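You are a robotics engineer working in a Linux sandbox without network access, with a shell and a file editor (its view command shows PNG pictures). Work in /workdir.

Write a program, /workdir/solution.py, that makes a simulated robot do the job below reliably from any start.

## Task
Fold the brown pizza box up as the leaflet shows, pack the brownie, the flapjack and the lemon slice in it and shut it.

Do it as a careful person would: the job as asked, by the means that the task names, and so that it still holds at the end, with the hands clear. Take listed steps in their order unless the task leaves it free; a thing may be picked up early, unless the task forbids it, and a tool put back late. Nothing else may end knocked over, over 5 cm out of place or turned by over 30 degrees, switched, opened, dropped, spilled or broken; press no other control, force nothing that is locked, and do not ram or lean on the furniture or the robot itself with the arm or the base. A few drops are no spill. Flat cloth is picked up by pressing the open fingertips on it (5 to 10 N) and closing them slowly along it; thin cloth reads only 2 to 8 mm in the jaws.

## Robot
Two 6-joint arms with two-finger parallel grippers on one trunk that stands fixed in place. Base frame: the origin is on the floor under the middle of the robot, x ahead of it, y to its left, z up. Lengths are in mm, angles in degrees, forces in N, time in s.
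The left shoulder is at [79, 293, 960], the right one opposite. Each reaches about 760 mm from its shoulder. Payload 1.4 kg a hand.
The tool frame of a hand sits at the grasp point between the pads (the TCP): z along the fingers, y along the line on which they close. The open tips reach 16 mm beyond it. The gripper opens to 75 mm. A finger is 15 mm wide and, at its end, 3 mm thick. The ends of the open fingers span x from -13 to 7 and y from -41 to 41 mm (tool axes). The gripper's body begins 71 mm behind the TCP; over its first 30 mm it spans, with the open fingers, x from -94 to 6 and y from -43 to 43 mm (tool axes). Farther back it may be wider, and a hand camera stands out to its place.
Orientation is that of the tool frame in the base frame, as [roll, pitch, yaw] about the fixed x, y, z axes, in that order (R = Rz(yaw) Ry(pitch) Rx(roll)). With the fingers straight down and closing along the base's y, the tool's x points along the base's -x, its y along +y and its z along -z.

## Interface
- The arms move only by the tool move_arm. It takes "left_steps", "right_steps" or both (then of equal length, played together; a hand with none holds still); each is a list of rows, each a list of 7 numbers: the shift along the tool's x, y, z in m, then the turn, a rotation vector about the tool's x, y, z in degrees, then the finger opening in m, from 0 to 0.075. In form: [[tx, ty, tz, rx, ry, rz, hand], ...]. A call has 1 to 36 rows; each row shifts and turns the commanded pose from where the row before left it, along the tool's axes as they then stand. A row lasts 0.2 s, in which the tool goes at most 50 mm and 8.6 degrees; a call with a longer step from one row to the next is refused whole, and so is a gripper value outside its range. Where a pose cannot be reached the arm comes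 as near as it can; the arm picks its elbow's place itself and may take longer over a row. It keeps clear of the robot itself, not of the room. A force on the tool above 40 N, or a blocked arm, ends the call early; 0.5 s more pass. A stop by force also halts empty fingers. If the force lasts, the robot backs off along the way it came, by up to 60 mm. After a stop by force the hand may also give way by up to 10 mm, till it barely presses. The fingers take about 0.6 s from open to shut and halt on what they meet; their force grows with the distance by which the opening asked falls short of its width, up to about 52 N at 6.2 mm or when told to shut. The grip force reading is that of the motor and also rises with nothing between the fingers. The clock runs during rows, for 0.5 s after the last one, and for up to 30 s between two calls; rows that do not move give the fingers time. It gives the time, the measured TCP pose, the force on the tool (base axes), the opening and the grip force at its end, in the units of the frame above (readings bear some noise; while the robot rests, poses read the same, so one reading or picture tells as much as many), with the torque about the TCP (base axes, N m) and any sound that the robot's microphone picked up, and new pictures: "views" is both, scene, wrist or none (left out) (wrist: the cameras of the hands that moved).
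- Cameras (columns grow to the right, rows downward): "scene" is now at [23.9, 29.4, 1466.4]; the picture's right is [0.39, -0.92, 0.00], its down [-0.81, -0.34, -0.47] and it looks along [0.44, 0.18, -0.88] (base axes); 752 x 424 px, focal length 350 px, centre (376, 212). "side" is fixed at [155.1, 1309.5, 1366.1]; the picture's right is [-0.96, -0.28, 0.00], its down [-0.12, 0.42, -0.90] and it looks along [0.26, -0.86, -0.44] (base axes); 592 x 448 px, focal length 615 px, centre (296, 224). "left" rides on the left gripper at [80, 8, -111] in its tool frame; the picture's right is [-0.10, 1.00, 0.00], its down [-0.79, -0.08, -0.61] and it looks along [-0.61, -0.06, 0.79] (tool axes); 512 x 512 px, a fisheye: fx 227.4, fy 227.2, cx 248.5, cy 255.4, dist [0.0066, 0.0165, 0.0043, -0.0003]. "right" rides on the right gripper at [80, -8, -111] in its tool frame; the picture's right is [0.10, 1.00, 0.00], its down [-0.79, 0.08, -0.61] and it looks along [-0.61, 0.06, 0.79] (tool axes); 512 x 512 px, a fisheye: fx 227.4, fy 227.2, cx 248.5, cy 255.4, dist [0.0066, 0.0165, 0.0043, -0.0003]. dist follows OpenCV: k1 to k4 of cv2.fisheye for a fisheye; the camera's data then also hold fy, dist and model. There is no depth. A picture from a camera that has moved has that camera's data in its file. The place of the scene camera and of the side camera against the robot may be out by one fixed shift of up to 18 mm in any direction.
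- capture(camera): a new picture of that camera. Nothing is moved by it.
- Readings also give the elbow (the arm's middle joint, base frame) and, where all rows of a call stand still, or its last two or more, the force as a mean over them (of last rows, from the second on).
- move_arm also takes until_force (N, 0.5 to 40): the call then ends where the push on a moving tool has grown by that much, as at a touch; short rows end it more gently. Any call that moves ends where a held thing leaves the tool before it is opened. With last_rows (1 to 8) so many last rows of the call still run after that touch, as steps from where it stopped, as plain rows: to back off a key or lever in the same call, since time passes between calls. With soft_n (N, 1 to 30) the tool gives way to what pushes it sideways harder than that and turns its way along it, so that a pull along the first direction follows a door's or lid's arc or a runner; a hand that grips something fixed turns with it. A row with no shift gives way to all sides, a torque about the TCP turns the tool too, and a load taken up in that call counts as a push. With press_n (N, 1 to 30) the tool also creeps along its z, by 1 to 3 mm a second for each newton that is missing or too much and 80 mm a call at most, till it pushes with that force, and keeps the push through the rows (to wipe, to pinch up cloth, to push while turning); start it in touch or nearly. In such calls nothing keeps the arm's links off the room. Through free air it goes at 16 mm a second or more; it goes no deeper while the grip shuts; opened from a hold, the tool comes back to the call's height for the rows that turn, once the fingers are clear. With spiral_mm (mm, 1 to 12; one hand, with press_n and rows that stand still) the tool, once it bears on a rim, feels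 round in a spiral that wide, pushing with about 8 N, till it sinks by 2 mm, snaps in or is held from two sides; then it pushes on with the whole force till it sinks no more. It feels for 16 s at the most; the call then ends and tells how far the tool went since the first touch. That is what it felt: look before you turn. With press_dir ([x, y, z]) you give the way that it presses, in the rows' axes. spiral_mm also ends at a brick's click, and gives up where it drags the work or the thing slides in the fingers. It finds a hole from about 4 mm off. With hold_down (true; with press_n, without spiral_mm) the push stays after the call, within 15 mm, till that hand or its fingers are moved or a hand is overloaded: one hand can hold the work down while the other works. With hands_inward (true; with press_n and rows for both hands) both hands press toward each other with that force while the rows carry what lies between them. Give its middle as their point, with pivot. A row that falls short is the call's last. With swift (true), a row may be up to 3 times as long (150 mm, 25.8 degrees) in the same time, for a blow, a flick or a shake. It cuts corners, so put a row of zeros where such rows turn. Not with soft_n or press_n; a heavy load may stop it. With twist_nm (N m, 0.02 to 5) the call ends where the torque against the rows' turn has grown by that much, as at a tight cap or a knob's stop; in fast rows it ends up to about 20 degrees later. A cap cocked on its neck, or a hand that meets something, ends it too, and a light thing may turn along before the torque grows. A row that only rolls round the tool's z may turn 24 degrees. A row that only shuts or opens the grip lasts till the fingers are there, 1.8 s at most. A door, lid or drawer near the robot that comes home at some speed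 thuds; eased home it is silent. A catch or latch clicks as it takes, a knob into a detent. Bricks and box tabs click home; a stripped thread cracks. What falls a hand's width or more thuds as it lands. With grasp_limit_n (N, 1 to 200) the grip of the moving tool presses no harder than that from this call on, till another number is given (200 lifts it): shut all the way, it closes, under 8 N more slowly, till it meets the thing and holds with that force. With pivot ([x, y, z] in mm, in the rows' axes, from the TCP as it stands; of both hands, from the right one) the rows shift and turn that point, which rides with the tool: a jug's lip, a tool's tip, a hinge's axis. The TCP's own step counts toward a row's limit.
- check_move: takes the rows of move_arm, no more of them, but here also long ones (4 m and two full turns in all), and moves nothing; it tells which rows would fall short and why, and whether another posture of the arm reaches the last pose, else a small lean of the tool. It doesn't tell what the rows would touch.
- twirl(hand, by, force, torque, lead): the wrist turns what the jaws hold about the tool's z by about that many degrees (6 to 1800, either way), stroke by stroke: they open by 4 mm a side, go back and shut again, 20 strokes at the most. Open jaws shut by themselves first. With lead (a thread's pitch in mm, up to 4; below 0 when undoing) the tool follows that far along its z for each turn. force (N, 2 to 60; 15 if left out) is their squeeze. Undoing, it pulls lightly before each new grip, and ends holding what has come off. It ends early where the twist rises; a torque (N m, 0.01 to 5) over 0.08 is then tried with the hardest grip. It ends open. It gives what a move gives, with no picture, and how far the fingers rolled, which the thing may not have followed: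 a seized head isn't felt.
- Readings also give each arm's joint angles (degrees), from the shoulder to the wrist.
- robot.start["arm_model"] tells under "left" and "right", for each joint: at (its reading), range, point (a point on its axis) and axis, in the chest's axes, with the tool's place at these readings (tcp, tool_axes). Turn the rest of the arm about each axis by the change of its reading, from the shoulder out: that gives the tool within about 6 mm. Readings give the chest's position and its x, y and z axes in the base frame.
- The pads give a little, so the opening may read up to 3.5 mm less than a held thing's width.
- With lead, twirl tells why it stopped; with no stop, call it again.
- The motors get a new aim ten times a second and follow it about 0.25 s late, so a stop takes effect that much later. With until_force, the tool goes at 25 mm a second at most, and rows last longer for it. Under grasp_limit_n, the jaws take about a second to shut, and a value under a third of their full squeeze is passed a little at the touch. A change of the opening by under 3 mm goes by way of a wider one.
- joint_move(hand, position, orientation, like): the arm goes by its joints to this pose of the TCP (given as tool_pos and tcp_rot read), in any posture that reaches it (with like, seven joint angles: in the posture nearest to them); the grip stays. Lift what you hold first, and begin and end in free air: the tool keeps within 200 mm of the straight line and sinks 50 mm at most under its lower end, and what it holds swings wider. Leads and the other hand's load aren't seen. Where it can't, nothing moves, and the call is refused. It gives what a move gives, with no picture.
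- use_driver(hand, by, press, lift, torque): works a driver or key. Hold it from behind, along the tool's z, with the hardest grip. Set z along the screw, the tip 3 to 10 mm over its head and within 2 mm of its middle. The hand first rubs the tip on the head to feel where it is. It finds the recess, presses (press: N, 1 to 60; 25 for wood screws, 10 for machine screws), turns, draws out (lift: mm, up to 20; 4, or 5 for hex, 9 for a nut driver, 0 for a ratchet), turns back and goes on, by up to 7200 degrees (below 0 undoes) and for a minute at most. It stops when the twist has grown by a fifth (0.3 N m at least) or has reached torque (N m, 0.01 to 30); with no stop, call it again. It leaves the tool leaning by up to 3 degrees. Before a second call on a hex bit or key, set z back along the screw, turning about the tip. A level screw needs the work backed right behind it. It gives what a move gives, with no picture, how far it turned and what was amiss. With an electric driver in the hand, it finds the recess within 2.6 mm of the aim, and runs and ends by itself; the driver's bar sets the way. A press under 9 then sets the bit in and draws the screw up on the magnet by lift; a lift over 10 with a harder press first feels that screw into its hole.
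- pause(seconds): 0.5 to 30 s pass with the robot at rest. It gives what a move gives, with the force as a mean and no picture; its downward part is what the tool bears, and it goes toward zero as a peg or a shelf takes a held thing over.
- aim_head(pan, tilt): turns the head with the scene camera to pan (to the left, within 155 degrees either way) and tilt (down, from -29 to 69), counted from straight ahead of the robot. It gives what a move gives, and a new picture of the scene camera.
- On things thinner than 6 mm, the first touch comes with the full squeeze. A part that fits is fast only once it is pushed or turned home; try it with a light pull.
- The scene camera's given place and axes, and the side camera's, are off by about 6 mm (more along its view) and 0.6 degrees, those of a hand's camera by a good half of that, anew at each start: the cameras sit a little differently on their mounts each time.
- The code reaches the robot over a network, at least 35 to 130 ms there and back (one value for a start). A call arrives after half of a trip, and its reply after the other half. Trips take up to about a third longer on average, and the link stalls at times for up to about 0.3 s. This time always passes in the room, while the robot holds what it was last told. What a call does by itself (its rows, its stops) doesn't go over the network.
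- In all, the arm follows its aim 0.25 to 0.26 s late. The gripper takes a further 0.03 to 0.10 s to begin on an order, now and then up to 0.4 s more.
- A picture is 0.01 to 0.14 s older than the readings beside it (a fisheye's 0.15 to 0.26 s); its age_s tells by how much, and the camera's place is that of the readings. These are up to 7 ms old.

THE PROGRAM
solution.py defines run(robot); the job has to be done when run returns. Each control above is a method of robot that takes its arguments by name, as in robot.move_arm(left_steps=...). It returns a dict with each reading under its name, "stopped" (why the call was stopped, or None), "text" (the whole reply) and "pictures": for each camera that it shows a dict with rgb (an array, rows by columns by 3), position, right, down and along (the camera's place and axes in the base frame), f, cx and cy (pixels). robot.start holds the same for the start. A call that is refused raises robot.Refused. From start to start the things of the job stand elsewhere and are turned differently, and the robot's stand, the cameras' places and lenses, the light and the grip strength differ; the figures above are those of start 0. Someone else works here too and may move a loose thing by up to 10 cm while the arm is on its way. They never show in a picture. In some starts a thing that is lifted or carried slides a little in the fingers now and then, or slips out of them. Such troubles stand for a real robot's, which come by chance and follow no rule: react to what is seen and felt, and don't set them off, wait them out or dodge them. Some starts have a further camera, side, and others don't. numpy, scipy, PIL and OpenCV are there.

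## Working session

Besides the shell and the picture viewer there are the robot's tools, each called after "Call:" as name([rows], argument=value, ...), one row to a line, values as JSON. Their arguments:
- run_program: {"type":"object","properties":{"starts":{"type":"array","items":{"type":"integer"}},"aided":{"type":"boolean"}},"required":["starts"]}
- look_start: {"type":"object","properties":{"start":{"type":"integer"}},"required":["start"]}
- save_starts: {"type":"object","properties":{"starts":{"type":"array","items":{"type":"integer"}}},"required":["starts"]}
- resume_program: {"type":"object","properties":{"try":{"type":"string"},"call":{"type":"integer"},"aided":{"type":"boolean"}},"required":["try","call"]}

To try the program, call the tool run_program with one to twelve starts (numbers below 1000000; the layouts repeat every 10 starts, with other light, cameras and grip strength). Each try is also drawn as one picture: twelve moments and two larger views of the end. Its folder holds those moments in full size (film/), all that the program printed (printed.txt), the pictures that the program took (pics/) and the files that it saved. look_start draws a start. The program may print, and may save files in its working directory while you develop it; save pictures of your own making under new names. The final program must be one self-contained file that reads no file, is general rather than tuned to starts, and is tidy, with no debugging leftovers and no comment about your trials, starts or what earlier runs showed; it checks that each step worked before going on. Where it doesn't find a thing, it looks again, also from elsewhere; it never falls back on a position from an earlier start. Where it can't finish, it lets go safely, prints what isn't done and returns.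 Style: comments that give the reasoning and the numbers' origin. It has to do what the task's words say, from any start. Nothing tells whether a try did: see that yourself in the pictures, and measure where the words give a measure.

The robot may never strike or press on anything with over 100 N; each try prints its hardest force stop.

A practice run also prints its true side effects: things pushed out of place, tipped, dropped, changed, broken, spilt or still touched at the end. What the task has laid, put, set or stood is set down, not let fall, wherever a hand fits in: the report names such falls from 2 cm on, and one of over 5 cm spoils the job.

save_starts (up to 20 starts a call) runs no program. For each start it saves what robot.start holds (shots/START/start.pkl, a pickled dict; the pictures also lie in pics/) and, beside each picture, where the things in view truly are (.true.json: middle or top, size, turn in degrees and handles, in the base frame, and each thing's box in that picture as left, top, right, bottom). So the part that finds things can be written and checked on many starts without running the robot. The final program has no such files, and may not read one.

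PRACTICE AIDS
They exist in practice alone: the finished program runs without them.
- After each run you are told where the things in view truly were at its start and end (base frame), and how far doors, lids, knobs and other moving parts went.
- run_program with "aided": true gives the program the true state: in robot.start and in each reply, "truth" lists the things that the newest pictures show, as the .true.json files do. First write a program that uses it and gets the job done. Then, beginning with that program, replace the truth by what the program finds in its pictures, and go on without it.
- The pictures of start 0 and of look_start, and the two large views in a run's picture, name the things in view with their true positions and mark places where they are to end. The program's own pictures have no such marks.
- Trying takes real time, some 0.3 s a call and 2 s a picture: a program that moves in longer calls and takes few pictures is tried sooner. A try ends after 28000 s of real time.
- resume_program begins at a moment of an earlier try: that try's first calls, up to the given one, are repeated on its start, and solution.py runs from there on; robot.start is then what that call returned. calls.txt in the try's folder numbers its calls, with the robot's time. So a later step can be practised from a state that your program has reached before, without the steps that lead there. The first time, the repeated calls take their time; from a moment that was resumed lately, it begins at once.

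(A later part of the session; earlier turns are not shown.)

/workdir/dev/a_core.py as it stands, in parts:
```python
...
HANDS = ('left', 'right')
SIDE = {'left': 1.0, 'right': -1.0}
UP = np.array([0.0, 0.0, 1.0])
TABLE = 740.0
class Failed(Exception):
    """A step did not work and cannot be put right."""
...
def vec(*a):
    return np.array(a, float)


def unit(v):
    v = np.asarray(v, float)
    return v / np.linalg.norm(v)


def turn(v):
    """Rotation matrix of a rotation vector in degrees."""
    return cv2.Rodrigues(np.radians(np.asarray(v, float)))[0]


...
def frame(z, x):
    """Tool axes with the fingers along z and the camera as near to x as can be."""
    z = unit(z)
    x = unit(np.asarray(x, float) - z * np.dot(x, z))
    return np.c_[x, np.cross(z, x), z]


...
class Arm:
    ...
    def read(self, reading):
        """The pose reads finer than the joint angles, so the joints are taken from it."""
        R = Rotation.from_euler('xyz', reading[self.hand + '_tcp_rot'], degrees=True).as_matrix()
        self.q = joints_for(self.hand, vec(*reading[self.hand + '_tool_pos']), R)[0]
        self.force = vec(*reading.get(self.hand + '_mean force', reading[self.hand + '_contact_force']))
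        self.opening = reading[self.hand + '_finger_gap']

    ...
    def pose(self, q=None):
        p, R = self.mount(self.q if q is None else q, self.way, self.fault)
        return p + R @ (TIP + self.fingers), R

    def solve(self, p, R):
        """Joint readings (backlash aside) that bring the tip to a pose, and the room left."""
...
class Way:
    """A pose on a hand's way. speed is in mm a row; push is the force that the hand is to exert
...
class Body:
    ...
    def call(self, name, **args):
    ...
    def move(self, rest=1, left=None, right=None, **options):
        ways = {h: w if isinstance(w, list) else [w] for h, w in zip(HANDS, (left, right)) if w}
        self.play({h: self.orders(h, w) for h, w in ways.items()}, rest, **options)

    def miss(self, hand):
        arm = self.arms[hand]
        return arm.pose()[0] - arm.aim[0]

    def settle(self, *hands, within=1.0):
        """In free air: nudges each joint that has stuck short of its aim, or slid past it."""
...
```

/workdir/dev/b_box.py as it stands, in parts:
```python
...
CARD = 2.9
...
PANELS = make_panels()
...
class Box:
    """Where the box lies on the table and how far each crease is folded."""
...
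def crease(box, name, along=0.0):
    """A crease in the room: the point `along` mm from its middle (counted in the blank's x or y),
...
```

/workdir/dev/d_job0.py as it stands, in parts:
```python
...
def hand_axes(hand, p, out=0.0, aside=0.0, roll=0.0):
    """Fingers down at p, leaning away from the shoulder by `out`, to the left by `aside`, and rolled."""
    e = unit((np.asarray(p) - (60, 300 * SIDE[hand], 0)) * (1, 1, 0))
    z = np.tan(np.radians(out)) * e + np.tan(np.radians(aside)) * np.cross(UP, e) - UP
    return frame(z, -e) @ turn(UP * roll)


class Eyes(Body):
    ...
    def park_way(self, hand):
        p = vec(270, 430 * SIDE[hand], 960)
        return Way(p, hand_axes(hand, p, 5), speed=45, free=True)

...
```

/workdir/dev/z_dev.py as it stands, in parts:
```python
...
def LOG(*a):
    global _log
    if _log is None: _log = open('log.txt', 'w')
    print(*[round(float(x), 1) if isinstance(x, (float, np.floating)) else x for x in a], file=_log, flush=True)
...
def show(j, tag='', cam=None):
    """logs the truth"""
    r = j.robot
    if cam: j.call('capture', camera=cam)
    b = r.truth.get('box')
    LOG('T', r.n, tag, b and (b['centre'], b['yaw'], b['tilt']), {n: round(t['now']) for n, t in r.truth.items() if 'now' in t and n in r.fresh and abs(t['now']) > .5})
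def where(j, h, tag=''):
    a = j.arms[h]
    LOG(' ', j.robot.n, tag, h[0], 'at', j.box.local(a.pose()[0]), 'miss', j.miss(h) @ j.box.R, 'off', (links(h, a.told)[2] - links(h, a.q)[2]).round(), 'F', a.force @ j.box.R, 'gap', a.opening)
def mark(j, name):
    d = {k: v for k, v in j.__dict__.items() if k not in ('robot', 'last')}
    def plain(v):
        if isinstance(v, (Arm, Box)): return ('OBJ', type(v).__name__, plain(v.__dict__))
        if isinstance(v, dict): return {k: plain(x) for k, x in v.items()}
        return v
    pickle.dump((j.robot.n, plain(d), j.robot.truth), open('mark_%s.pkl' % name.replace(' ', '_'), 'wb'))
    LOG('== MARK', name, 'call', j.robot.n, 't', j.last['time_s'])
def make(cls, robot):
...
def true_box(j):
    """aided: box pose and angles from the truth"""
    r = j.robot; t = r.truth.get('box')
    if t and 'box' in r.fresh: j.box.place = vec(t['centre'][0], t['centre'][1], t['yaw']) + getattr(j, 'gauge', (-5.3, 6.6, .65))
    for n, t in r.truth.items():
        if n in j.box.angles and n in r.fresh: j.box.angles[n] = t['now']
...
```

```bash
cd /workdir/dev; cat > f_fold.py <<'E'


OTHER = {'left': 'right', 'right': 'left'}
FACE = CARD / 2


def fold_axes(box, name, lean, flip=1, pitch=0.0):
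    """Jaws across a crease, fingers square to the parent panel, then leaning the way that it folds."""
    _, A, _, N = crease(box, name)
    return turn(A * lean) @ frame(-N, A * flip) @ turn((0, pitch, 0))


def panel_length(name):
    _, at, axis, line = PANELS[name]
    return ((line - at) @ np.cross(UP, axis)).max()


def lowest(R, gap=0.0):
    """How far the lowest corner of the fingers' ends lies below their middle."""
    return max(-(R @ vec(x, y, 0))[2] for x in (-6, 7) for y in (-gap / 2 - 3, gap / 2 + 3))


class Flap:
    """Poses of shut fingers at the free edge of a flap that swings up about a crease of the base."""

    def __init__(self, box, name, length, along, flip):
        self.box, self.name, self.length, self.flip = box, name, length, flip
        self.C, self.A, self.O, _ = crease(box, name, along)

    def way(self, angle, tilt, under=0.0, off=0.0, z=0.0, inward=0.0, fold=0.0, down=0.0, **more):
        d = turn(self.A * angle) @ self.O
        n = np.cross(self.A, d)
        p = self.C + self.length * d - FACE * n - under * (UP if angle < 90 else d) + (off + 3) * self.O + z * UP
        return Way(p, fold_axes(self.box, self.name, tilt, self.flip), 0, push=fold * n - inward * d - down * UP, **more)


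class Folder(Eyes):
    def upright_axes(self, hand, p, roll=0.0, out=0.0):
        """The least lean from the shoulder at which a hand gets to p with room to spare."""
        for lean in np.arange(out, 61, 3.0):
            R = hand_axes(hand, p, lean, 0, roll)
            if self.arms[hand].solve(p, R)[1] > 18:
                return R
        raise Failed('the %s hand cannot reach %s' % (hand, np.round(p)))

    def slide(self, x, y, yaw, press=8.0, spots=None):
        box, start = self.box, self.box.place.copy()
        spots = spots or {'left': (45, 135, FACE), 'right': (-40, -170, FACE)}
        n = int(max(np.hypot(x - start[0], y - start[1]) / 12, abs(yaw - start[2]) / 3)) + 1
        places = [Box(*(start + (vec(x, y, yaw) - start) * t)) for t in np.linspace(0, 1, n + 1)]
        come, drag, leave = {}, {}, {}
        for hand, spot in spots.items():
            points = [b.at(*spot) for b in places]
            far = max(points, key=lambda p: np.hypot(p[0] - 60, p[1] - 300 * SIDE[hand]))
            lean = np.degrees(np.arccos(-self.upright_axes(hand, far + 40 * UP)[2, 2]))
            axes = [hand_axes(hand, p, lean) for p in points]
            points = [p + lowest(R) * UP for p, R in zip(points, axes)]
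            come[hand] = [Way(points[0] + 80 * UP, axes[0], 0, free=True), Way(points[0] + 8 * UP, axes[0], speed=20),
                          Way(points[0], axes[0], speed=4), Way(points[0], axes[0], push=-press * UP)]
            drag[hand] = [Way(p, R, push=press * (0.3 * unit(p - o) - UP)) for p, o, R in zip(points[1:], points, axes[1:])]
            drag[hand].append(Way(points[-1], axes[-1], push=-press * UP))
            leave[hand] = [Way(points[-1], axes[-1]), Way(points[-1] + 90 * UP, axes[-1])]
        self.move(**come)
        self.move(**drag, rest=2)
        box.place = vec(x, y, yaw)
        for h in HANDS: where(self, h, 'slid')
        self.move(**leave)

    def hold(self, hand, spot, out, aside=0.0, roll=0.0, press=16.0, gap=0.0):
        """Pins the blank to the table with the fingers' ends."""
        p = self.box.at(*spot, FACE)
        R = hand_axes(hand, p, out, aside, roll)
        p = p + lowest(R, gap) * UP
        self.move(**{hand: [Way(p + 100 * UP, R, gap, free=True), Way(p + 8 * UP, R, speed=25), Way(p, R, speed=4),
                            Way(p, R, push=-press * UP)]})
        self.pin = hand, p, R, press

    def brace(self, force):
        """The pinning hand's order for taking a sideways force as well."""
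        hand, p, R, press = self.pin
        return {hand: Way(p, R, push=force - press * UP)}

    def unpin(self):
        hand, p, R, _ = self.pin
        self.move(**{hand: [Way(p, R), Way(p + 100 * UP, R)]})

    def park(self, *hands):
        self.move(**{h: self.park_way(h) for h in hands})

    def lift(self, hand, flap, shove, force, until):
        """Lifts a flap off the table by friction on its edge, far enough for the crease to take a set."""
        arm, way = self.arms[hand], flap.way
        for attempt in range(4):
            self.move(**{hand: [way(0, 7, off=8, z=70, free=True), way(0, 7, off=8, z=8, speed=20)]})
            self.settle(hand, within=2)
            self.move(**{hand: [way(0, 7, off=8, speed=4), way(0, 7, off=8, down=2), way(0, 7, down=2, inward=1, speed=4)]}, rest=0)
            self.move(**{hand: way(0, 7, down=2, inward=shove)}, **self.brace(shove / 3 * flap.O))
            where(self, hand, 'engaged')
            self.move(**{hand: [way(t, 7, z=4, inward=shove, fold=force * min(t / 12, 0.9 + t / 180))
                                for t in np.arange(4, until + 1, 4)]})
            where(self, hand, 'lifted'); show(self, 'lifted', hand)
            p, R = arm.pose()
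            held = self.miss(hand) @ flap.O > -10
            if held:
                angle = np.degrees(np.arcsin(min((p - flap.C)[2] / flap.length, 1)))
                self.move(**{hand: [way(angle, 7, fold=force / 2), way(angle / 2, 3, off=12)]}, **self.brace(0 * UP))
                return
            self.move(**{hand: [Way(p, R), Way(p + 25 * UP, arm.aim[1])]}, **self.brace(0 * UP))
        raise Failed('the %s would not come up' % flap.name)

    def raise_side(self, hand, name, along, flip):
        flap = Flap(self.box, name, panel_length(name), along, flip)
        way = flap.way
        self.lift(hand, flap, 9.5, 3.6, 52)
        self.move(**{hand: [way(0, -5, off=10, z=4, speed=10), way(0, -5, z=4, speed=6), way(12, -5, 7, inward=6)]}, **self.brace(2.5 * flap.O))
        show(self, 'under', hand)
        self.move(**{hand: [way(t, -5, 8, inward=np.interp(t, (20, 45), (6.5, 4)), fold=min(0.3 * (t - 9), 4.6)) for t in range(18, 55, 6)]})
        where(self, hand, 'second'); show(self, 'second', hand)
        self.move(**{hand: [way(t, -5, 9, inward=3, fold=4.6) for t in range(58, 123, 8)]})
        where(self, hand, 'over'); show(self, 'over', hand)
        self.move(**{hand: [way(t, -5, 9, inward=2, fold=4.6 + (t - 122) / 15) for t in range(128, 153, 6)]}, **self.brace(1.5 * flap.O))
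        where(self, hand, 'down'); show(self, 'down', hand)
        self.call('pause', seconds=10)
        self.move(**{hand: [way(t, -5, 9, fold=(t - 80) / 20) for t in (135, 115, 95)] + [way(80, -5, 5, off=8), way(80, -2, off=8, z=50)]}, **self.brace(0 * UP))
        show(self, 'set', hand)

    def push_ear(self, hand, name, out, roll, until=145, hold=8):
        C, A, O, N = crease(self.box, name)
        C = C + UP * (TABLE + 37 - C[2])
        R = hand_axes(hand, C, out, 0, roll)

        def way(angle, force=0.0, z=0.0, **more):
            d = turn(A * angle) @ O
            n = np.cross(A, d)
            thick = max(n @ R @ vec(x, y, 0) for x in (-8, 7) for y in (-4, 4))
            return Way(C + 42 * d - (thick + FACE) * n + z * UP, R, 0, push=force * n, **more)
        first = self.box.angles[name] - 25
        self.move(**{hand: [way(first, z=60, free=True), way(first, speed=20)]})
        for part in np.array_split(np.arange(first + 15, until + 1, 10), 3):
            self.move(**{hand: [way(t, np.clip((t - first - 20) / 8, 0, 2)) for t in part]})
            where(self, hand, part[-1]); show(self, '', hand)
        self.call('pause', seconds=hold)
        self.move(**{hand: [way(until - 25, 1), way(95), way(65), way(65, z=60)]})
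        show(self, 'set', hand)
E
cat > e.py <<'E'
def look(j):
    b = j.box; p = b.at(0, 30, 200)
    j.move(right=j.park_way('right'), left=Way(p, hand_axes('left', p, 5), 40, free=True))
    show(j, 'look', 'left'); true_box(j); LOG(b.place)
def place(j, *goal):
    for i in range(4):
        d = vec(*goal) - j.box.place
        if np.hypot(*d[:2]) < 10 and abs(d[2]) < 4: return
        j.slide(*(goal + d * 0.25)); look(j)
def run(robot):
    j = make(Folder, robot); b = j.box
    j.park('left')
    j.move(right=Way(b.at(-160, -45, 100), fold_axes(b, 'side-', 5, 1), 0, free=True))
    j.hold('left', (5, -45), 12, -25, 0, 16)
    j.raise_side('right', 'side-', -45, 1)
    j.park('right'); j.unpin(); look(j); mark(j, 'B')
    j.move(left=Way(b.at(160, 55, 100), fold_axes(b, 'side+', 5, -1), 0, free=True))
    j.hold('right', (-5, 55), 22, -18, -60, 16)
    j.raise_side('left', 'side+', 55, -1)
    j.park('left'); j.unpin(); look(j); mark(j, 'C')
    place(j, 420, 120, 2); mark(j, 'D')
    j.park('left'); j.hold('right', (0, -70), 22, 0, 0, gap=70)
    j.push_ear('left', 'back ear+', 10, -75)
    j.push_ear('left', 'back ear-', 0, -100)
    j.park('left'); j.unpin(); look(j); mark(j, 'E')
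    j.hold('left', (0, 50), 10, 0, 0, gap=70)
    j.push_ear('right', 'front ear+', 22, 90)
    j.push_ear('right', 'front ear-', 0, 100)
    true_box(j); mark(j, 'F')
E
../mk -r 048 A f_fold.py e.py && ./dry | tail -1
```

```text
resume 048_start4 call 37
dry ok {'left': np.float64(9.3), 'leftlag': np.float64(11.0), 'right': np.float64(1.8), 'rightlag': np.float64(14.0)}
```

Call:
resume_program(try="048_start4", call=37, aided=true)

```text
start 4: the program crashed; ended at 146 s after 36 calls; force stops 0; side effects: bake box is still touched; picture: runs/050_start4/film.png
truly, at the start (base frame, mm): brown pizza box middle [389.0, 133.0, 741.0], turned -11.0 degrees; brownie middle [327.0, -165.0, 750.0], turned 137.0 degrees; brown pizza box inside top [389.0, 135.0, 743.0], turned -11.0 degrees; flapjack middle [475.0, -177.0, 750.0], turned 128.0 degrees; lemon slice middle [594.0, -144.0, 750.0], turned 126.0 degrees; brown pizza box left side middle [273.0, 156.0, 741.0], turned to 0.0 degrees (shut 90.0, open 0.0); brown pizza box back wall middle [412.0, 254.0, 741.0], turned to -0.0 degrees (shut 90.0, open 0.0); brown pizza box left back ear middle [296.0, 276.0, 741.0], turned to 0.0 degrees (shut 90.0, open 0.0); brown pizza box right side middle [505.0, 110.0, 741.0], turned to 0.0 degrees (shut 90.0, open 0.0); brown pizza box front wall middle [365.0, 12.0, 741.0], turned to -0.0 degrees (shut 90.0, open 0.0); brown pizza box left front ear middle [249.0, 35.0, 741.0], turned to -0.0 degrees (shut 90.0, open 0.0); brown pizza box right back ear middle [528.0, 230.0, 741.0], turned to 0.0 degrees (shut 90.0, open 0.0); brown pizza box wall top middle [359.0, -17.0, 741.0], turned to -0.0 degrees (shut 90.0, open 0.0); brown pizza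 box lid middle [435.0, 370.0, 741.0], turned to 0.0 degrees (shut 90.0, open 0.0); brown pizza box left lid wing middle [330.0, 394.0, 741.0], turned to 0.0 degrees (shut 90.0, open 0.0); brown pizza box inner wall middle [353.0, -46.0, 741.0], turned to -0.0 degrees (shut 90.0, open 0.0)
truly, at the end (base frame, mm): brown pizza box middle [424.0, 102.0, 741.0], turned 33.0 degrees; brownie middle [327.0, -165.0, 750.0], turned 137.0 degrees; brown pizza box inside top [423.0, 104.0, 743.0], turned 33.0 degrees; flapjack middle [475.0, -177.0, 750.0], turned 128.0 degrees; lemon slice middle [594.0, -144.0, 750.0], turned 126.0 degrees; brown pizza box left side middle [335.0, 44.0, 763.0], turned to 55.6 degrees (shut 90.0, open 0.0); brown pizza box front wall middle [491.0, -1.0, 742.0], turned to 0.1 degrees (shut 90.0, open 0.0); brown pizza box left front ear middle [402.0, -59.0, 763.0], turned to 0.0 degrees (shut 90.0, open 0.0); brown pizza box wall top middle [508.0, -26.0, 742.0], turned to -0.1 degrees (shut 90.0, open 0.0); brown pizza box right side middle [523.0, 167.0, 742.0], turned to 0.2 degrees (shut 90.0, open 0.0); brown pizza box inner wall middle [524.0, -51.0, 742.0], turned to 0.1 degrees (shut 90.0, open 0.0); brown pizza box right front ear middle [590.0, 64.0, 742.0], turned to 0.0 degrees (shut 90.0, open 0.0); brown pizza box back wall middle [357.0, 206.0, 741.0], turned to 0.0 degrees (shut 90.0, open 0.0); brown pizza box left back ear middle [268.0, 147.0, 763.0], turned to 0.3 degrees (shut 90.0, open 0.0); brown pizza box right back ear middle [457.0, 269.0, 742.0], turned to 0.3 degrees (shut 90.0, open 0.0); brown pizza box lid middle [293.0, 305.0, 742.0], turned to -0.0 degrees (shut 90.0, open 0.0)
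truly, parts that move: brown pizza box left side turns from 90 (shut) to 0 (open) degrees: 0 at the start, 0 to 98.4 on the way, 55.6 at the end; brown pizza box back wall turns from 90 (shut) to 0 (open) degrees: -0 at the start, -0 to -0 on the way, 0 at the end; brown pizza box left back ear turns from 90 (shut) to 0 (open) degrees: 0 at the start, 0 to 0.3 on the way, 0.3 at the end; brown pizza box right side turns from 90 (shut) to 0 (open) degrees: 0 at the start, 0 to 0.2 on the way, 0.2 at the end; brown pizza box front wall turns from 90 (shut) to 0 (open) degrees: -0 at the start, -0 to 0.1 on the way, 0.1 at the end; brown pizza box left front ear turns from 90 (shut) to 0 (open) degrees: -0 at the start, -0 to 0.1 on the way, 0 at the end; brown pizza box right back ear turns from 90 (shut) to 0 (open) degrees: 0 at the start, 0 to 0.3 on the way, 0.3 at the end; brown pizza box wall top turns from 90 (shut) to 0 (open) degrees: -0 at the start, -0.1 to -0 on the way, -0.1 at the end
Traceback (most recent call last):
  File "solution.py", line 824, in run
    j.raise_side('right', 'side-', -45, 1)
    ~~~~~~~~~~~~^^^^^^^^^^^^^^^^^^^^^^^^^^
  File "solution.py", line 710, in raise_side
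    self.lift(hand, flap, 9.5, 3.6, 52)
    ~~~~~~~~~^^^^^^^^^^^^^^^^^^^^^^^^^^
  File "solution.py", line 705, in lift
    raise Failed('the %s would not come up' % flap.name)
<run_path>.Failed: the side- would not come up
```

```bash
cd /workdir; ./lg 170
```

```text
 46 engaged r at [-140. -45.5 0.2] miss [7.8 -0.5 1.7] off [62. 40. 10.] F [-12.8 -0. 3.] gap 0.0
 47 lifted r at [-55.1 -47.1 50.] miss [73.4 -2.1 5.] off [4. -2. -4.] F [-2.6 -0.3 1.4] gap 0.0
T 48 lifted ([424.0, 102.0, 741.0], 33.0, 0) {'side-': 8}
 54 engaged r at [-140.9 -47.2 0.2] miss [6.9 -2.2 1.7] off [64. 38. 9.] F [-12.3 -0.3 3.9] gap 0.0
 55 lifted r at [-115.8 -47.6 40.1] miss [12.7 -2.6 -4.9] off [54. 28. 4.] F [-13.2 0.2 5.5] gap 0.0
T 56 lifted ([424.0, 102.0, 741.0], 33.0, 0) {'side-': 61}
 63 engaged r at [-140.8 -45.4 0.4] miss [7. -0.4 1.8] off [63. 39. 9.] F [-9. 0.4 5.] gap 0.0
 64 lifted r at [-84. -45.6 40.4] miss [44.5 -0.6 -4.6] off [28. 11. 4.] F [-9. 0.9 0.1] gap 0.0
T 65 lifted ([424.0, 102.0, 741.0], 33.0, 0) {'side-': 98}
 70 engaged r at [-104.1 -46.3 9.2] miss [43.7 -1.3 10.6] off [35. 18. 0.] F [-4.6 -0.8 2.2] gap 0.0
 71 lifted r at [-84.8 -48.1 36.3] miss [43.7 -3.1 -8.7] off [29. 12. 8.] F [-10.8 -0.2 -0.7] gap 0.0
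T 72 lifted ([424.0, 102.0, 741.0], 33.0, 0) {'side-': 98}
```

```bash
cd /workdir/dev; python3 - <<'E'
s=open('dry').read()
s=s.replace("r=self.solve(p,R)[1]; rooms","r=self.solve(p,R)[1]\n    if r<13:\n        import traceback; k=(self.hand,)+tuple(f'{f.name}:{f.lineno}' for f in traceback.extract_stack() if f.name not in('<module>','move','orders','order','<dictcomp>'))[-3:]\n        if r<low.get(k,(99,))[0]: low[k]=(round(r),p.round(),self.solve(p,R)[0].round())\n    rooms")
s=s.replace("rooms={}","rooms={}; low={}")
s=s.replace("S.run(Rb()); print('dry ok',{k:round(v,1) for k,v in rooms.items()})","try: S.run(Rb())\nfinally:\n    for k,v in low.items(): print(*k,*v)\nprint('dry ok')")
open('dry','w').write(s)
s=open('f_fold.py').read()
i=s.index("    def lift("); k=s.index("    def push_ear(")
s=s[:i]+'''    def lift(self, hand, flap, shove, force, until):
        """Lifts a flap off the table by friction on its edge, far enough for the crease to take a set."""
        arm, way = self.arms[hand], flap.way
        self.move(**{hand: [way(0, 7, off=8, z=70, free=True), way(0, 7, off=8, z=8, speed=20)]})
        self.settle(hand, within=2)
        self.move(**{hand: [way(0, 7, off=8, speed=4), way(0, 7, off=8, down=2), way(0, 7, down=2, inward=1, speed=4)]}, rest=0)
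        self.move(**{hand: way(0, 7, down=2, inward=shove)}, **self.brace(shove / 3 * flap.O))
        where(self, hand, 'engaged')
        self.move(**{hand: [way(t, 7, z=4, inward=shove, fold=force * min(t / 12, 0.9 + t / 180))
                            for t in np.arange(3, until + 1, 3)]})
        where(self, hand, 'lifted'); show(self, 'lifted', hand)
        p, R = arm.pose()
        if self.miss(hand) @ flap.O > -25:
            angle = np.degrees(np.arcsin(min((p - flap.C)[2] / flap.length, 1)))
            self.move(**{hand: [way(angle, 7, fold=force / 2), way(angle / 2, 3, off=12)]}, **self.brace(0 * UP))
        else:
            self.move(**{hand: [Way(p, R), Way(p + 25 * UP, arm.aim[1]), way(0, 0, off=12, z=(p - flap.C)[2] + 25)]}, **self.brace(0 * UP))

    def raise_side(self, hand, name, along, flip):
        flap = Flap(self.box, name, panel_length(name), along, flip)
        way = flap.way
        for attempt in range(4):
            self.lift(hand, flap, 9.5, 3.6, 42)
            self.move(**{hand: [way(0, -5, off=10, z=10, speed=15), way(0, -5, off=8, z=2, speed=5), way(0, -5, z=2, speed=6),
                                way(6, -5, 4, inward=6)]}, **self.brace(2.5 * flap.O))
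            where(self, hand, 'under'); show(self, 'under', hand)
            self.move(**{hand: [way(t, -5, 8, inward=np.interp(t, (20, 45), (6.5, 4)), fold=min(0.3 * (t - 9), 4.6)) for t in range(12, 55, 6)]})
            where(self, hand, 'second'); show(self, 'second', hand)
            if self.miss(hand) @ flap.O > -25:
                break
            p, R = self.arms[hand].pose()
            self.move(**{hand: [Way(p, R), Way(p + 25 * UP, R)]}, **self.brace(0 * UP))
        else:
            raise Failed('the %s would not come up' % name)
        self.move(**{hand: [way(t, -5, 9, inward=3, fold=4.6) for t in range(58, 123, 8)]})
        where(self, hand, 'over'); show(self, 'over', hand)
        self.move(**{hand: [way(t, -5, 9, inward=2, fold=4.6 + (t - 122) / 15) for t in range(128, 153, 6)]}, **self.brace(1.5 * flap.O))
        where(self, hand, 'down'); show(self, 'down', hand)
        self.call('pause', seconds=10)
        self.move(**{hand: [way(t, -5, 9, fold=(t - 80) / 20) for t in (135, 115, 95)] + [way(80, -5, 5, off=8), way(80, -2, off=8, z=50)]}, **self.brace(0 * UP))
        show(self, 'set', hand)

'''+s[k:]
open('f_fold.py','w').write(s)
E
../mk -r 048 A f_fold.py e.py && ./dry | tail
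```

```text
resume 048_start4 call 37
right run:832 hold:670 11 [383. 152. 845.] [ 64.  58.  52.  51. 110. -59.]
left run:833 raise_side:709 9 [519. 242. 750.] [ 10.  68.  49.  66.  84. -48.]
right run:834 unpin:681 11 [383. 152. 845.] [ 64.  58.  52.  51. 110. -59.]
right run:834 look:817 13 [408. 119. 853.] [ 59.  55.  55.  52. 110. -57.]
left run:835 place:823 look:817 13 [424. 153. 941.] [22. 34. 66. 74. 88. -1.]
right run:841 push_ear:741 2 [542.  63. 808.] [32. 67. 42. 51. 88. 85.]
right run:841 push_ear:744 5 [543.  49. 817.] [30. 64. 46. 50. 88. 84.]
dry ok
```

```bash
cd /workdir/dev; python3 - <<'E'
s=open('f_fold.py').read()
i=s.index("    def upright_axes("); k=s.index("    def slide(")
s=s[:i]+'''    def least_lean(self, hand, points, roll=0.0, aside=0.0):
        """The least lean from the shoulder at which a hand gets to all the points with room to spare."""
        for lean in np.arange(0, 61, 2.0):
            if all(self.arms[hand].solve(p, hand_axes(hand, p, lean, aside, roll))[1] > 14 for p in points):
                return lean
        raise Failed('the %s hand cannot reach %s' % (hand, np.round(points[0])))

'''+s[k:]
s=s.replace("""            far = max(points, key=lambda p: np.hypot(p[0] - 60, p[1] - 300 * SIDE[hand]))
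            lean = np.degrees(np.arccos(-self.upright_axes(hand, far + 40 * UP)[2, 2]))
""","""            lean = self.least_lean(hand, [p + 80 * UP for p in points])
""")
s=s.replace("def push_ear(self, hand, name, out, roll,","def push_ear(self, hand, name, roll,")
s=s.replace("        R = hand_axes(hand, C, out, 0, roll)\n","        R = hand_axes(hand, C, self.least_lean(hand, [C + 50 * turn(A * t) @ O + 20 * UP for t in (-30, 30, 90, 145)], roll), 0, roll)\n")
s=s.replace("way(first, z=60, free=True)","way(first, z=35, free=True)").replace("way(65, z=60)","way(65, z=40)")
open('f_fold.py','w').write(s)
s=open('e.py').read()
s=s.replace("10, -75)","-75)").replace("0, -100)","-100)").replace("22, 90)","90)").replace("0, 100)\n    true","100)\n    true")
open('e.py','w').write(s)
E
grep push_ear e.py; ../mk -r 048 A f_fold.py e.py && ./dry | tail
```

```text
    j.push_ear('left', 'back ear+', -75)
    j.push_ear('left', 'back ear-', -100)
    j.push_ear('right', 'front ear+', 90)
    j.push_ear('right', 'front ear-', 100)
resume 048_start4 call 37
right run:830 hold:668 11 [383. 152. 845.] [ 64.  58.  52.  51. 110. -59.]
left run:831 raise_side:707 9 [519. 242. 750.] [ 10.  68.  49.  66.  84. -48.]
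right run:832 unpin:679 11 [383. 152. 845.] [ 64.  58.  52.  51. 110. -59.]
right run:832 look:815 13 [408. 119. 853.] [ 59.  55.  55.  52. 110. -57.]
left run:833 place:821 look:815 13 [424. 153. 941.] [22. 34. 66. 74. 88. -1.]
dry ok
```

Call:
resume_program(try="048_start4", call=37, aided=true)

```text
start 4: the program ran to its end; ended at 357 s after 127 calls; force stops 0; side effects: bake box is still touched; picture: runs/051_start4/film.png
truly, at the start (base frame, mm): brown pizza box middle [389.0, 133.0, 741.0], turned -11.0 degrees; brownie middle [327.0, -165.0, 750.0], turned 137.0 degrees; brown pizza box inside top [389.0, 135.0, 743.0], turned -11.0 degrees; flapjack middle [475.0, -177.0, 750.0], turned 128.0 degrees; lemon slice middle [594.0, -144.0, 750.0], turned 126.0 degrees; brown pizza box left side middle [273.0, 156.0, 741.0], turned to 0.0 degrees (shut 90.0, open 0.0); brown pizza box back wall middle [412.0, 254.0, 741.0], turned to -0.0 degrees (shut 90.0, open 0.0); brown pizza box left back ear middle [296.0, 276.0, 741.0], turned to 0.0 degrees (shut 90.0, open 0.0); brown pizza box right side middle [505.0, 110.0, 741.0], turned to 0.0 degrees (shut 90.0, open 0.0); brown pizza box front wall middle [365.0, 12.0, 741.0], turned to -0.0 degrees (shut 90.0, open 0.0); brown pizza box left front ear middle [249.0, 35.0, 741.0], turned to -0.0 degrees (shut 90.0, open 0.0); brown pizza box right back ear middle [528.0, 230.0, 741.0], turned to 0.0 degrees (shut 90.0, open 0.0); brown pizza box wall top middle [359.0, -17.0, 741.0], turned to -0.0 degrees (shut 90.0, open 0.0); brown pizza box lid middle [435.0, 370.0, 741.0], turned to 0.0 degrees (shut 90.0, open 0.0); brown pizza box left lid wing middle [330.0, 394.0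, 741.0], turned to 0.0 degrees (shut 90.0, open 0.0); brown pizza box inner wall middle [353.0, -46.0, 741.0], turned to -0.0 degrees (shut 90.0, open 0.0)
truly, at the end (base frame, mm): brown pizza box middle [431.0, 112.0, 741.0], turned 5.0 degrees; brownie middle [327.0, -165.0, 750.0], turned 137.0 degrees; brown pizza box inside top [430.0, 113.0, 743.0], turned 5.0 degrees; flapjack middle [475.0, -177.0, 750.0], turned 128.0 degrees; lemon slice middle [594.0, -144.0, 750.0], turned 126.0 degrees; brown pizza box back wall middle [419.0, 234.0, 741.0], turned to 0.1 degrees (shut 90.0, open 0.0); brown pizza box left front ear middle [358.0, 8.0, 780.0], turned to 84.5 degrees (shut 90.0, open 0.0); brown pizza box left back ear middle [340.0, 199.0, 780.0], turned to 86.4 degrees (shut 90.0, open 0.0); brown pizza box right back ear middle [491.0, 212.0, 774.0], turned to 88.3 degrees (shut 90.0, open 0.0); brown pizza box left side middle [324.0, 102.0, 763.0], turned to 55.5 degrees (shut 90.0, open 0.0); brown pizza box right side middle [528.0, 121.0, 767.0], turned to 75.4 degrees (shut 90.0, open 0.0); brown pizza box front wall middle [442.0, -11.0, 742.0], turned to 0.0 degrees (shut 90.0, open 0.0); brown pizza box wall top middle [445.0, -41.0, 742.0], turned to -0.1 degrees (shut 90.0, open 0.0); brown pizza box inner wall middle [448.0, -70.0, 742.0], turned to 0.1 degrees (shut 90.0, open 0.0); brown pizza box right front ear middle [509.0, 22.0, 775.0], turned to 83.9 degrees (shut 90.0, open 0.0); brown pizza box lid middle [408.0, 352.0, 742.0], turned to -0.1 degrees (shut 90.0, open 0.0)
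truly, parts that move: brown pizza box left side turns from 90 (shut) to 0 (open) degrees: 0 at the start, 0 to 108.8 on the way, 55.5 at the end; brown pizza box back wall turns from 90 (shut) to 0 (open) degrees: -0 at the start, -0 to 0.2 on the way, 0.1 at the end; brown pizza box left back ear turns from 90 (shut) to 0 (open) degrees: 0 at the start, 0 to 146 on the way, 86.4 at the end; brown pizza box right side turns from 90 (shut) to 0 (open) degrees: 0 at the start, 0 to 138.8 on the way, 75.4 at the end; brown pizza box front wall turns from 90 (shut) to 0 (open) degrees: -0 at the start, -0.1 to 0.1 on the way, 0 at the end; brown pizza box left front ear turns from 90 (shut) to 0 (open) degrees: -0 at the start, -0.2 to 142.9 on the way, 84.5 at the end; brown pizza box right back ear turns from 90 (shut) to 0 (open) degrees: 0 at the start, -8.6 to 149 on the way, 88.3 at the end; brown pizza box wall top turns from 90 (shut) to 0 (open) degrees: -0 at the start, -0.1 to 0.6 on the way, -0.1 at the end
```

```bash
cd /workdir; ./lg 170
```

```text
 46 engaged r at [-139.8 -44.2 -0.] miss [8. 0.8 1.4] off [62. 38. 10.] F [-11.8 0.2 3.5] gap 0.0
 47 lifted r at [-53.8 -45.7 48.9] miss [81.4 -0.7 10.3] off [2. -2. -3.] F [-4.7 0.9 0.2] gap 0.0
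T 48 lifted ([424.0, 102.0, 741.0], 33.0, 0) {'side-': 3}
 50 under r at [-140.5 -44.8 1.7] miss [7.2 0.2 1.6] off [41. 23. 11.] F [-9.2 0.6 2.1] gap 0.0
T 51 under ([424.0, 102.0, 741.0], 33.0, 0) {'side-': 3}
 52 second r at [-76.5 -45.5 52.4] miss [50.5 -0.5 18.2] off [4. -2. -5.] F [-5.1 0.1 0.6] gap 0.0
T 53 second ([424.0, 102.0, 741.0], 33.0, 0) {'side-': 4}
 60 engaged r at [-140.5 -45.7 0.1] miss [7.3 -0.7 1.6] off [62. 40. 10.] F [-11.8 0.4 3.5] gap 0.0
 61 lifted r at [-129.3 -45.8 30.6] miss [5.8 -0.8 -7.9] off [63. 37. 14.] F [-15.1 0.7 1.] gap 0.0
T 62 lifted ([424.0, 102.0, 741.0], 33.0, 0) {'side-': 38}
 64 under r at [-139.5 -45.4 1.8] miss [8.2 -0.4 1.7] off [40. 23. 11.] F [-9.2 0.5 2.5] gap 0.0
T 65 under ([424.0, 102.0, 741.0], 33.0, 0) {'side-': 16}
 66 second r at [-111.5 -45.6 36.9] miss [15.5 -0.6 2.8] off [33. 17. 10.] F [-9.7 0.2 1.3] gap 0.0
T 67 second ([424.0, 102.0, 741.0], 33.0, 0) {'side-': 66}
 68 over r at [-85.9 -48. 29.1] miss [-13.5 -3. -9.1] off [20. 5. -8.] F [-9.5 0.9 2.9] gap 0.0
T 69 over ([424.0, 102.0, 741.0], 33.0, 0) {'side-': 99}
 70 down r at [-88.7 -50.2 7.] miss [-32.4 -5.2 -15.] off [27. 11. -11.] F [-9.9 -0.4 5.9] gap 0.0
T 71 down ([424.0, 102.0, 741.0], 33.0, 0) {'side-': 108}
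T 74 set ([424.0, 102.0, 741.0], 33.0, 0) {'side-': 64}
T 78 look ([424.0, 102.0, 741.0], 33.0, 0) {'side-': 64}
[418.7 108.6 33.6]
== MARK B call 78 t 161.2
 84 engaged l at [143.7 51.8 2.] miss [-4.1 -3.2 3.5] off [-65. -22. -16.] F [11.9 -2.9 3.5] gap 0.0
 85 lifted l at [137.5 50.9 25.8] miss [2.4 -4.1 -12.7] off [-78. -23. 1.] F [15.4 -4. -1.1] gap 0.0
T 86 lifted ([424.0, 102.0, 741.0], 33.0, 0) {'side-': 64, 'side+': 26}
 88 under l at [145.2 50.6 3.4] miss [-2.4 -4.4 3.3] off [-40. -18. -4.] F [5.4 1. 0.6] gap 0.0
T 89 under ([424.0, 102.0, 741.0], 33.0, 0) {'side-': 64, 'side+': 8}
 90 second l at [135.7 50.2 27.2] miss [8.7 -4.8 -6.9] off [-49. -23. 8.] F [13.1 -4.4 -1.] gap 0.0
T 91 second ([424.0, 102.0, 741.0], 33.0, 0) {'side-': 64, 'side+': 36}
 92 over l at [75.7 53.7 30.2] miss [3.3 -1.3 -8.1] off [-22. -11. -1.] F [7.5 -3.7 3.2] gap 0.0
T 93 over ([424.0, 102.0, 741.0], 33.0, 0) {'side-': 64, 'side+': 125}
 94 down l at [70.3 52.9 24.5] miss [14. -2.1 2.4] off [-30. -12. -21.] F [5.9 -2.1 9.5] gap 0.0
T 95 down ([424.0, 102.0, 741.0], 33.0, 0) {'side-': 64, 'side+': 138, 'back ear+': -5, 'front ear+': -5}
T 98 set ([424.0, 102.0, 741.0], 33.0, 0) {'side-': 64, 'side+': 82, 'back ear+': -1, 'front ear+': -1}
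T 102 look ([425.0, 102.0, 741.0], 33.0, 0) {'side-': 64, 'side+': 82, 'back ear+': -1, 'front ear+': -1}
[419.7 108.6 33.6]
== MARK C call 102 t 216.7
 104 slid l at [27.3 136.1 3.5] miss [-17.7 1.1 2.1] off [7. -2. -28.] F [-6.4 1. 10.4] gap 0.2
 104 slid r at [-32.2 -166.7 4.] miss [7.8 3.3 1.1] off [-22. -7. -11.] F [4.3 1.9 4.7] gap 0.0
T 107 look ([432.0, 109.0, 742.0], 8.0, 0) {'side-': 63, 'side+': 69, 'back ear+': -1, 'top': 1, 'front ear+': -1}
[426.7 115.6 8.7]
 109 slid l at [34.9 138.2 3.2] miss [-10.1 3.2 1.7] off [1. 4. -26.] F [-6. 0.1 10.] gap 0.5
 109 slid r at [-28.8 -169.4 3.9] miss [11.2 0.6 2.4] off [-15. 3. -14.] F [3.7 -0.5 6.7] gap 0.0
T 112 look ([430.0, 110.0, 742.0], 6.0, 0) {'side-': 63, 'side+': 69, 'back ear+': -1, 'front ear+': -1}
[424.7 116.6 6.7]
 114 slid l at [33.4 139.3 3.5] miss [-11.6 4.3 2.1] off [3. 3. -26.] F [-5.4 0.3 10.4] gap 0.0
 114 slid r at [-29. -171.2 4.1] miss [11. -1.2 2.7] off [-15. 5. -14.] F [5.7 0.9 6.7] gap 0.0
T 117 look ([429.0, 111.0, 742.0], 5.0, 0) {'side-': 63, 'side+': 69, 'back ear+': -1, 'front ear+': -1}
[423.7 117.6 5.7]
== MARK D call 117 t 256.2
 121 38.8 l at [75.8 128.2 36.8] miss [-7.2 -3.3 -5.6] off [-3. -10. 12.] F [6.6 1. -2.4] gap 0.0
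T 122 ([430.0, 111.0, 741.0], 5.0, 0) {'side-': 63, 'side+': 93, 'back ear+': 35, 'front ear+': -1}
 123 88.8 l at [62. 98.1 44.3] miss [-0. -5.4 -6.1] off [0. -11. 13.] F [6.9 0.4 -2.2] gap 0.0
T 124 ([430.0, 111.0, 741.0], 5.0, 0) {'side-': 63, 'side+': 88, 'back ear+': 98, 'front ear+': -1}
 125 138.8 l at [78.2 58.7 48.1] miss [7.7 -7.2 0.9] off [2. -5. -3.] F [-5.6 2.8 0.4] gap 0.0
T 126 ([430.0, 111.0, 741.0], 5.0, 0) {'side-': 63, 'side+': 76, 'back ear+': 149, 'front ear+': -1}
T 129 set ([430.0, 111.0, 741.0], 5.0, 0) {'side-': 63, 'side+': 76, 'back ear+': 88, 'front ear+': -1}
 131 40.2 l at [-80. 125.4 45.] miss [4.8 -4.8 -0.2] off [10. -3. 2.] F [-4.9 2. -0.5] gap 0.0
T 132 ([430.0, 111.0, 741.0], 5.0, 0) {'side-': 78, 'back ear-': 44, 'side+': 76, 'front ear+': -1}
 133 90.2 l at [-69.5 97.3 53.] miss [-3.2 -5. -1.7] off [5. -6. 2.] F [-3.5 3.1 0.6] gap 0.0
T 134 ([430.0, 111.0, 741.0], 5.0, 0) {'side-': 70, 'back ear-': 96, 'side+': 76, 'back ear+': 88, 'front ear+': -1}
 135 140.2 l at [-87.3 65.2 45.1] miss [-13.6 -1.4 -5.9] off [-6. -3. -4.] F [-0.5 1.6 1.4] gap 0.0
T 136 ([430.0, 111.0, 741.0], 5.0, 0) {'side-': 56, 'back ear-': 145, 'side+': 76, 'back ear+': 88, 'front ear+': -1}
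T 139 set ([430.0, 111.0, 741.0], 5.0, 0) {'side-': 56, 'back ear-': 86, 'side+': 76, 'back ear+': 88}
T 143 look ([430.0, 111.0, 741.0], 5.0, 0) {'side-': 56, 'back ear-': 86, 'side+': 76, 'back ear+': 88}
[424.7 117.6 5.7]
== MARK E call 143 t 313.2
 146 39.5 r at [73.5 -124.1 38.4] miss [-5.4 7. -2.] off [-4. 5. 12.] F [7.7 2. -2.1] gap 0.2
T 147 ([430.0, 111.0, 741.0], 5.0, 0) {'side-': 56, 'back ear-': 86, 'side+': 92, 'back ear+': 88, 'front ear+': 45}
 148 89.5 r at [54.4 -95.8 42.7] miss [-3.1 7.1 -3.1] off [3. 9. 12.] F [-1.4 -2.1 -0.5] gap 0.2
T 149 ([430.0, 111.0, 741.0], 5.0, 0) {'side-': 56, 'back ear-': 86, 'side+': 89, 'back ear+': 88, 'front ear+': 94}
 150 139.5 r at [74.7 -59.2 50.2] miss [7.5 5.9 6.8] off [0. 3. -7.] F [-6.9 -4.6 0.3] gap 0.2
T 151 ([431.0, 111.0, 741.0], 5.0, 0) {'side-': 56, 'back ear-': 86, 'side+': 75, 'back ear+': 88, 'front ear+': 142}
T 154 set ([431.0, 111.0, 741.0], 5.0, 0) {'side-': 56, 'back ear-': 86, 'side+': 75, 'back ear+': 88, 'front ear+': 84}
 156 39.8 r at [-82.3 -126.2 49.5] miss [5.9 3.2 1.5] off [9. 4. -1.] F [-5.4 -1.7 0.6] gap 0.2
T 157 ([431.0, 111.0, 741.0], 5.0, 0) {'side-': 72, 'back ear-': 86, 'side+': 75, 'front ear-': 40, 'back ear+': 88, 'front ear+': 84}
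 158 89.8 r at [-72.5 -99.3 58.] miss [-0.6 3.5 -1.1] off [1. 10. -1.] F [-4.3 -5.2 0.5] gap 0.2
T 159 ([431.0, 111.0, 741.0], 5.0, 0) {'side-': 68, 'back ear-': 86, 'side+': 75, 'front ear-': 90, 'back ear+': 88, 'front ear+': 84}
 160 139.8 r at [-83.8 -62.4 51.6] miss [-4.9 4. -2.8] off [-3. 6. -4.] F [-4.5 -5. 1.6] gap 0.2
T 161 ([431.0, 112.0, 741.0], 5.0, 0) {'side-': 56, 'back ear-': 86, 'side+': 75, 'front ear-': 142, 'back ear+': 88, 'front ear+': 84}
T 164 set ([431.0, 112.0, 741.0], 5.0, 0) {'side-': 56, 'back ear-': 86, 'side+': 75, 'front ear-': 84, 'back ear+': 88, 'front ear+': 84}
== MARK F call 164 t 357.0
```

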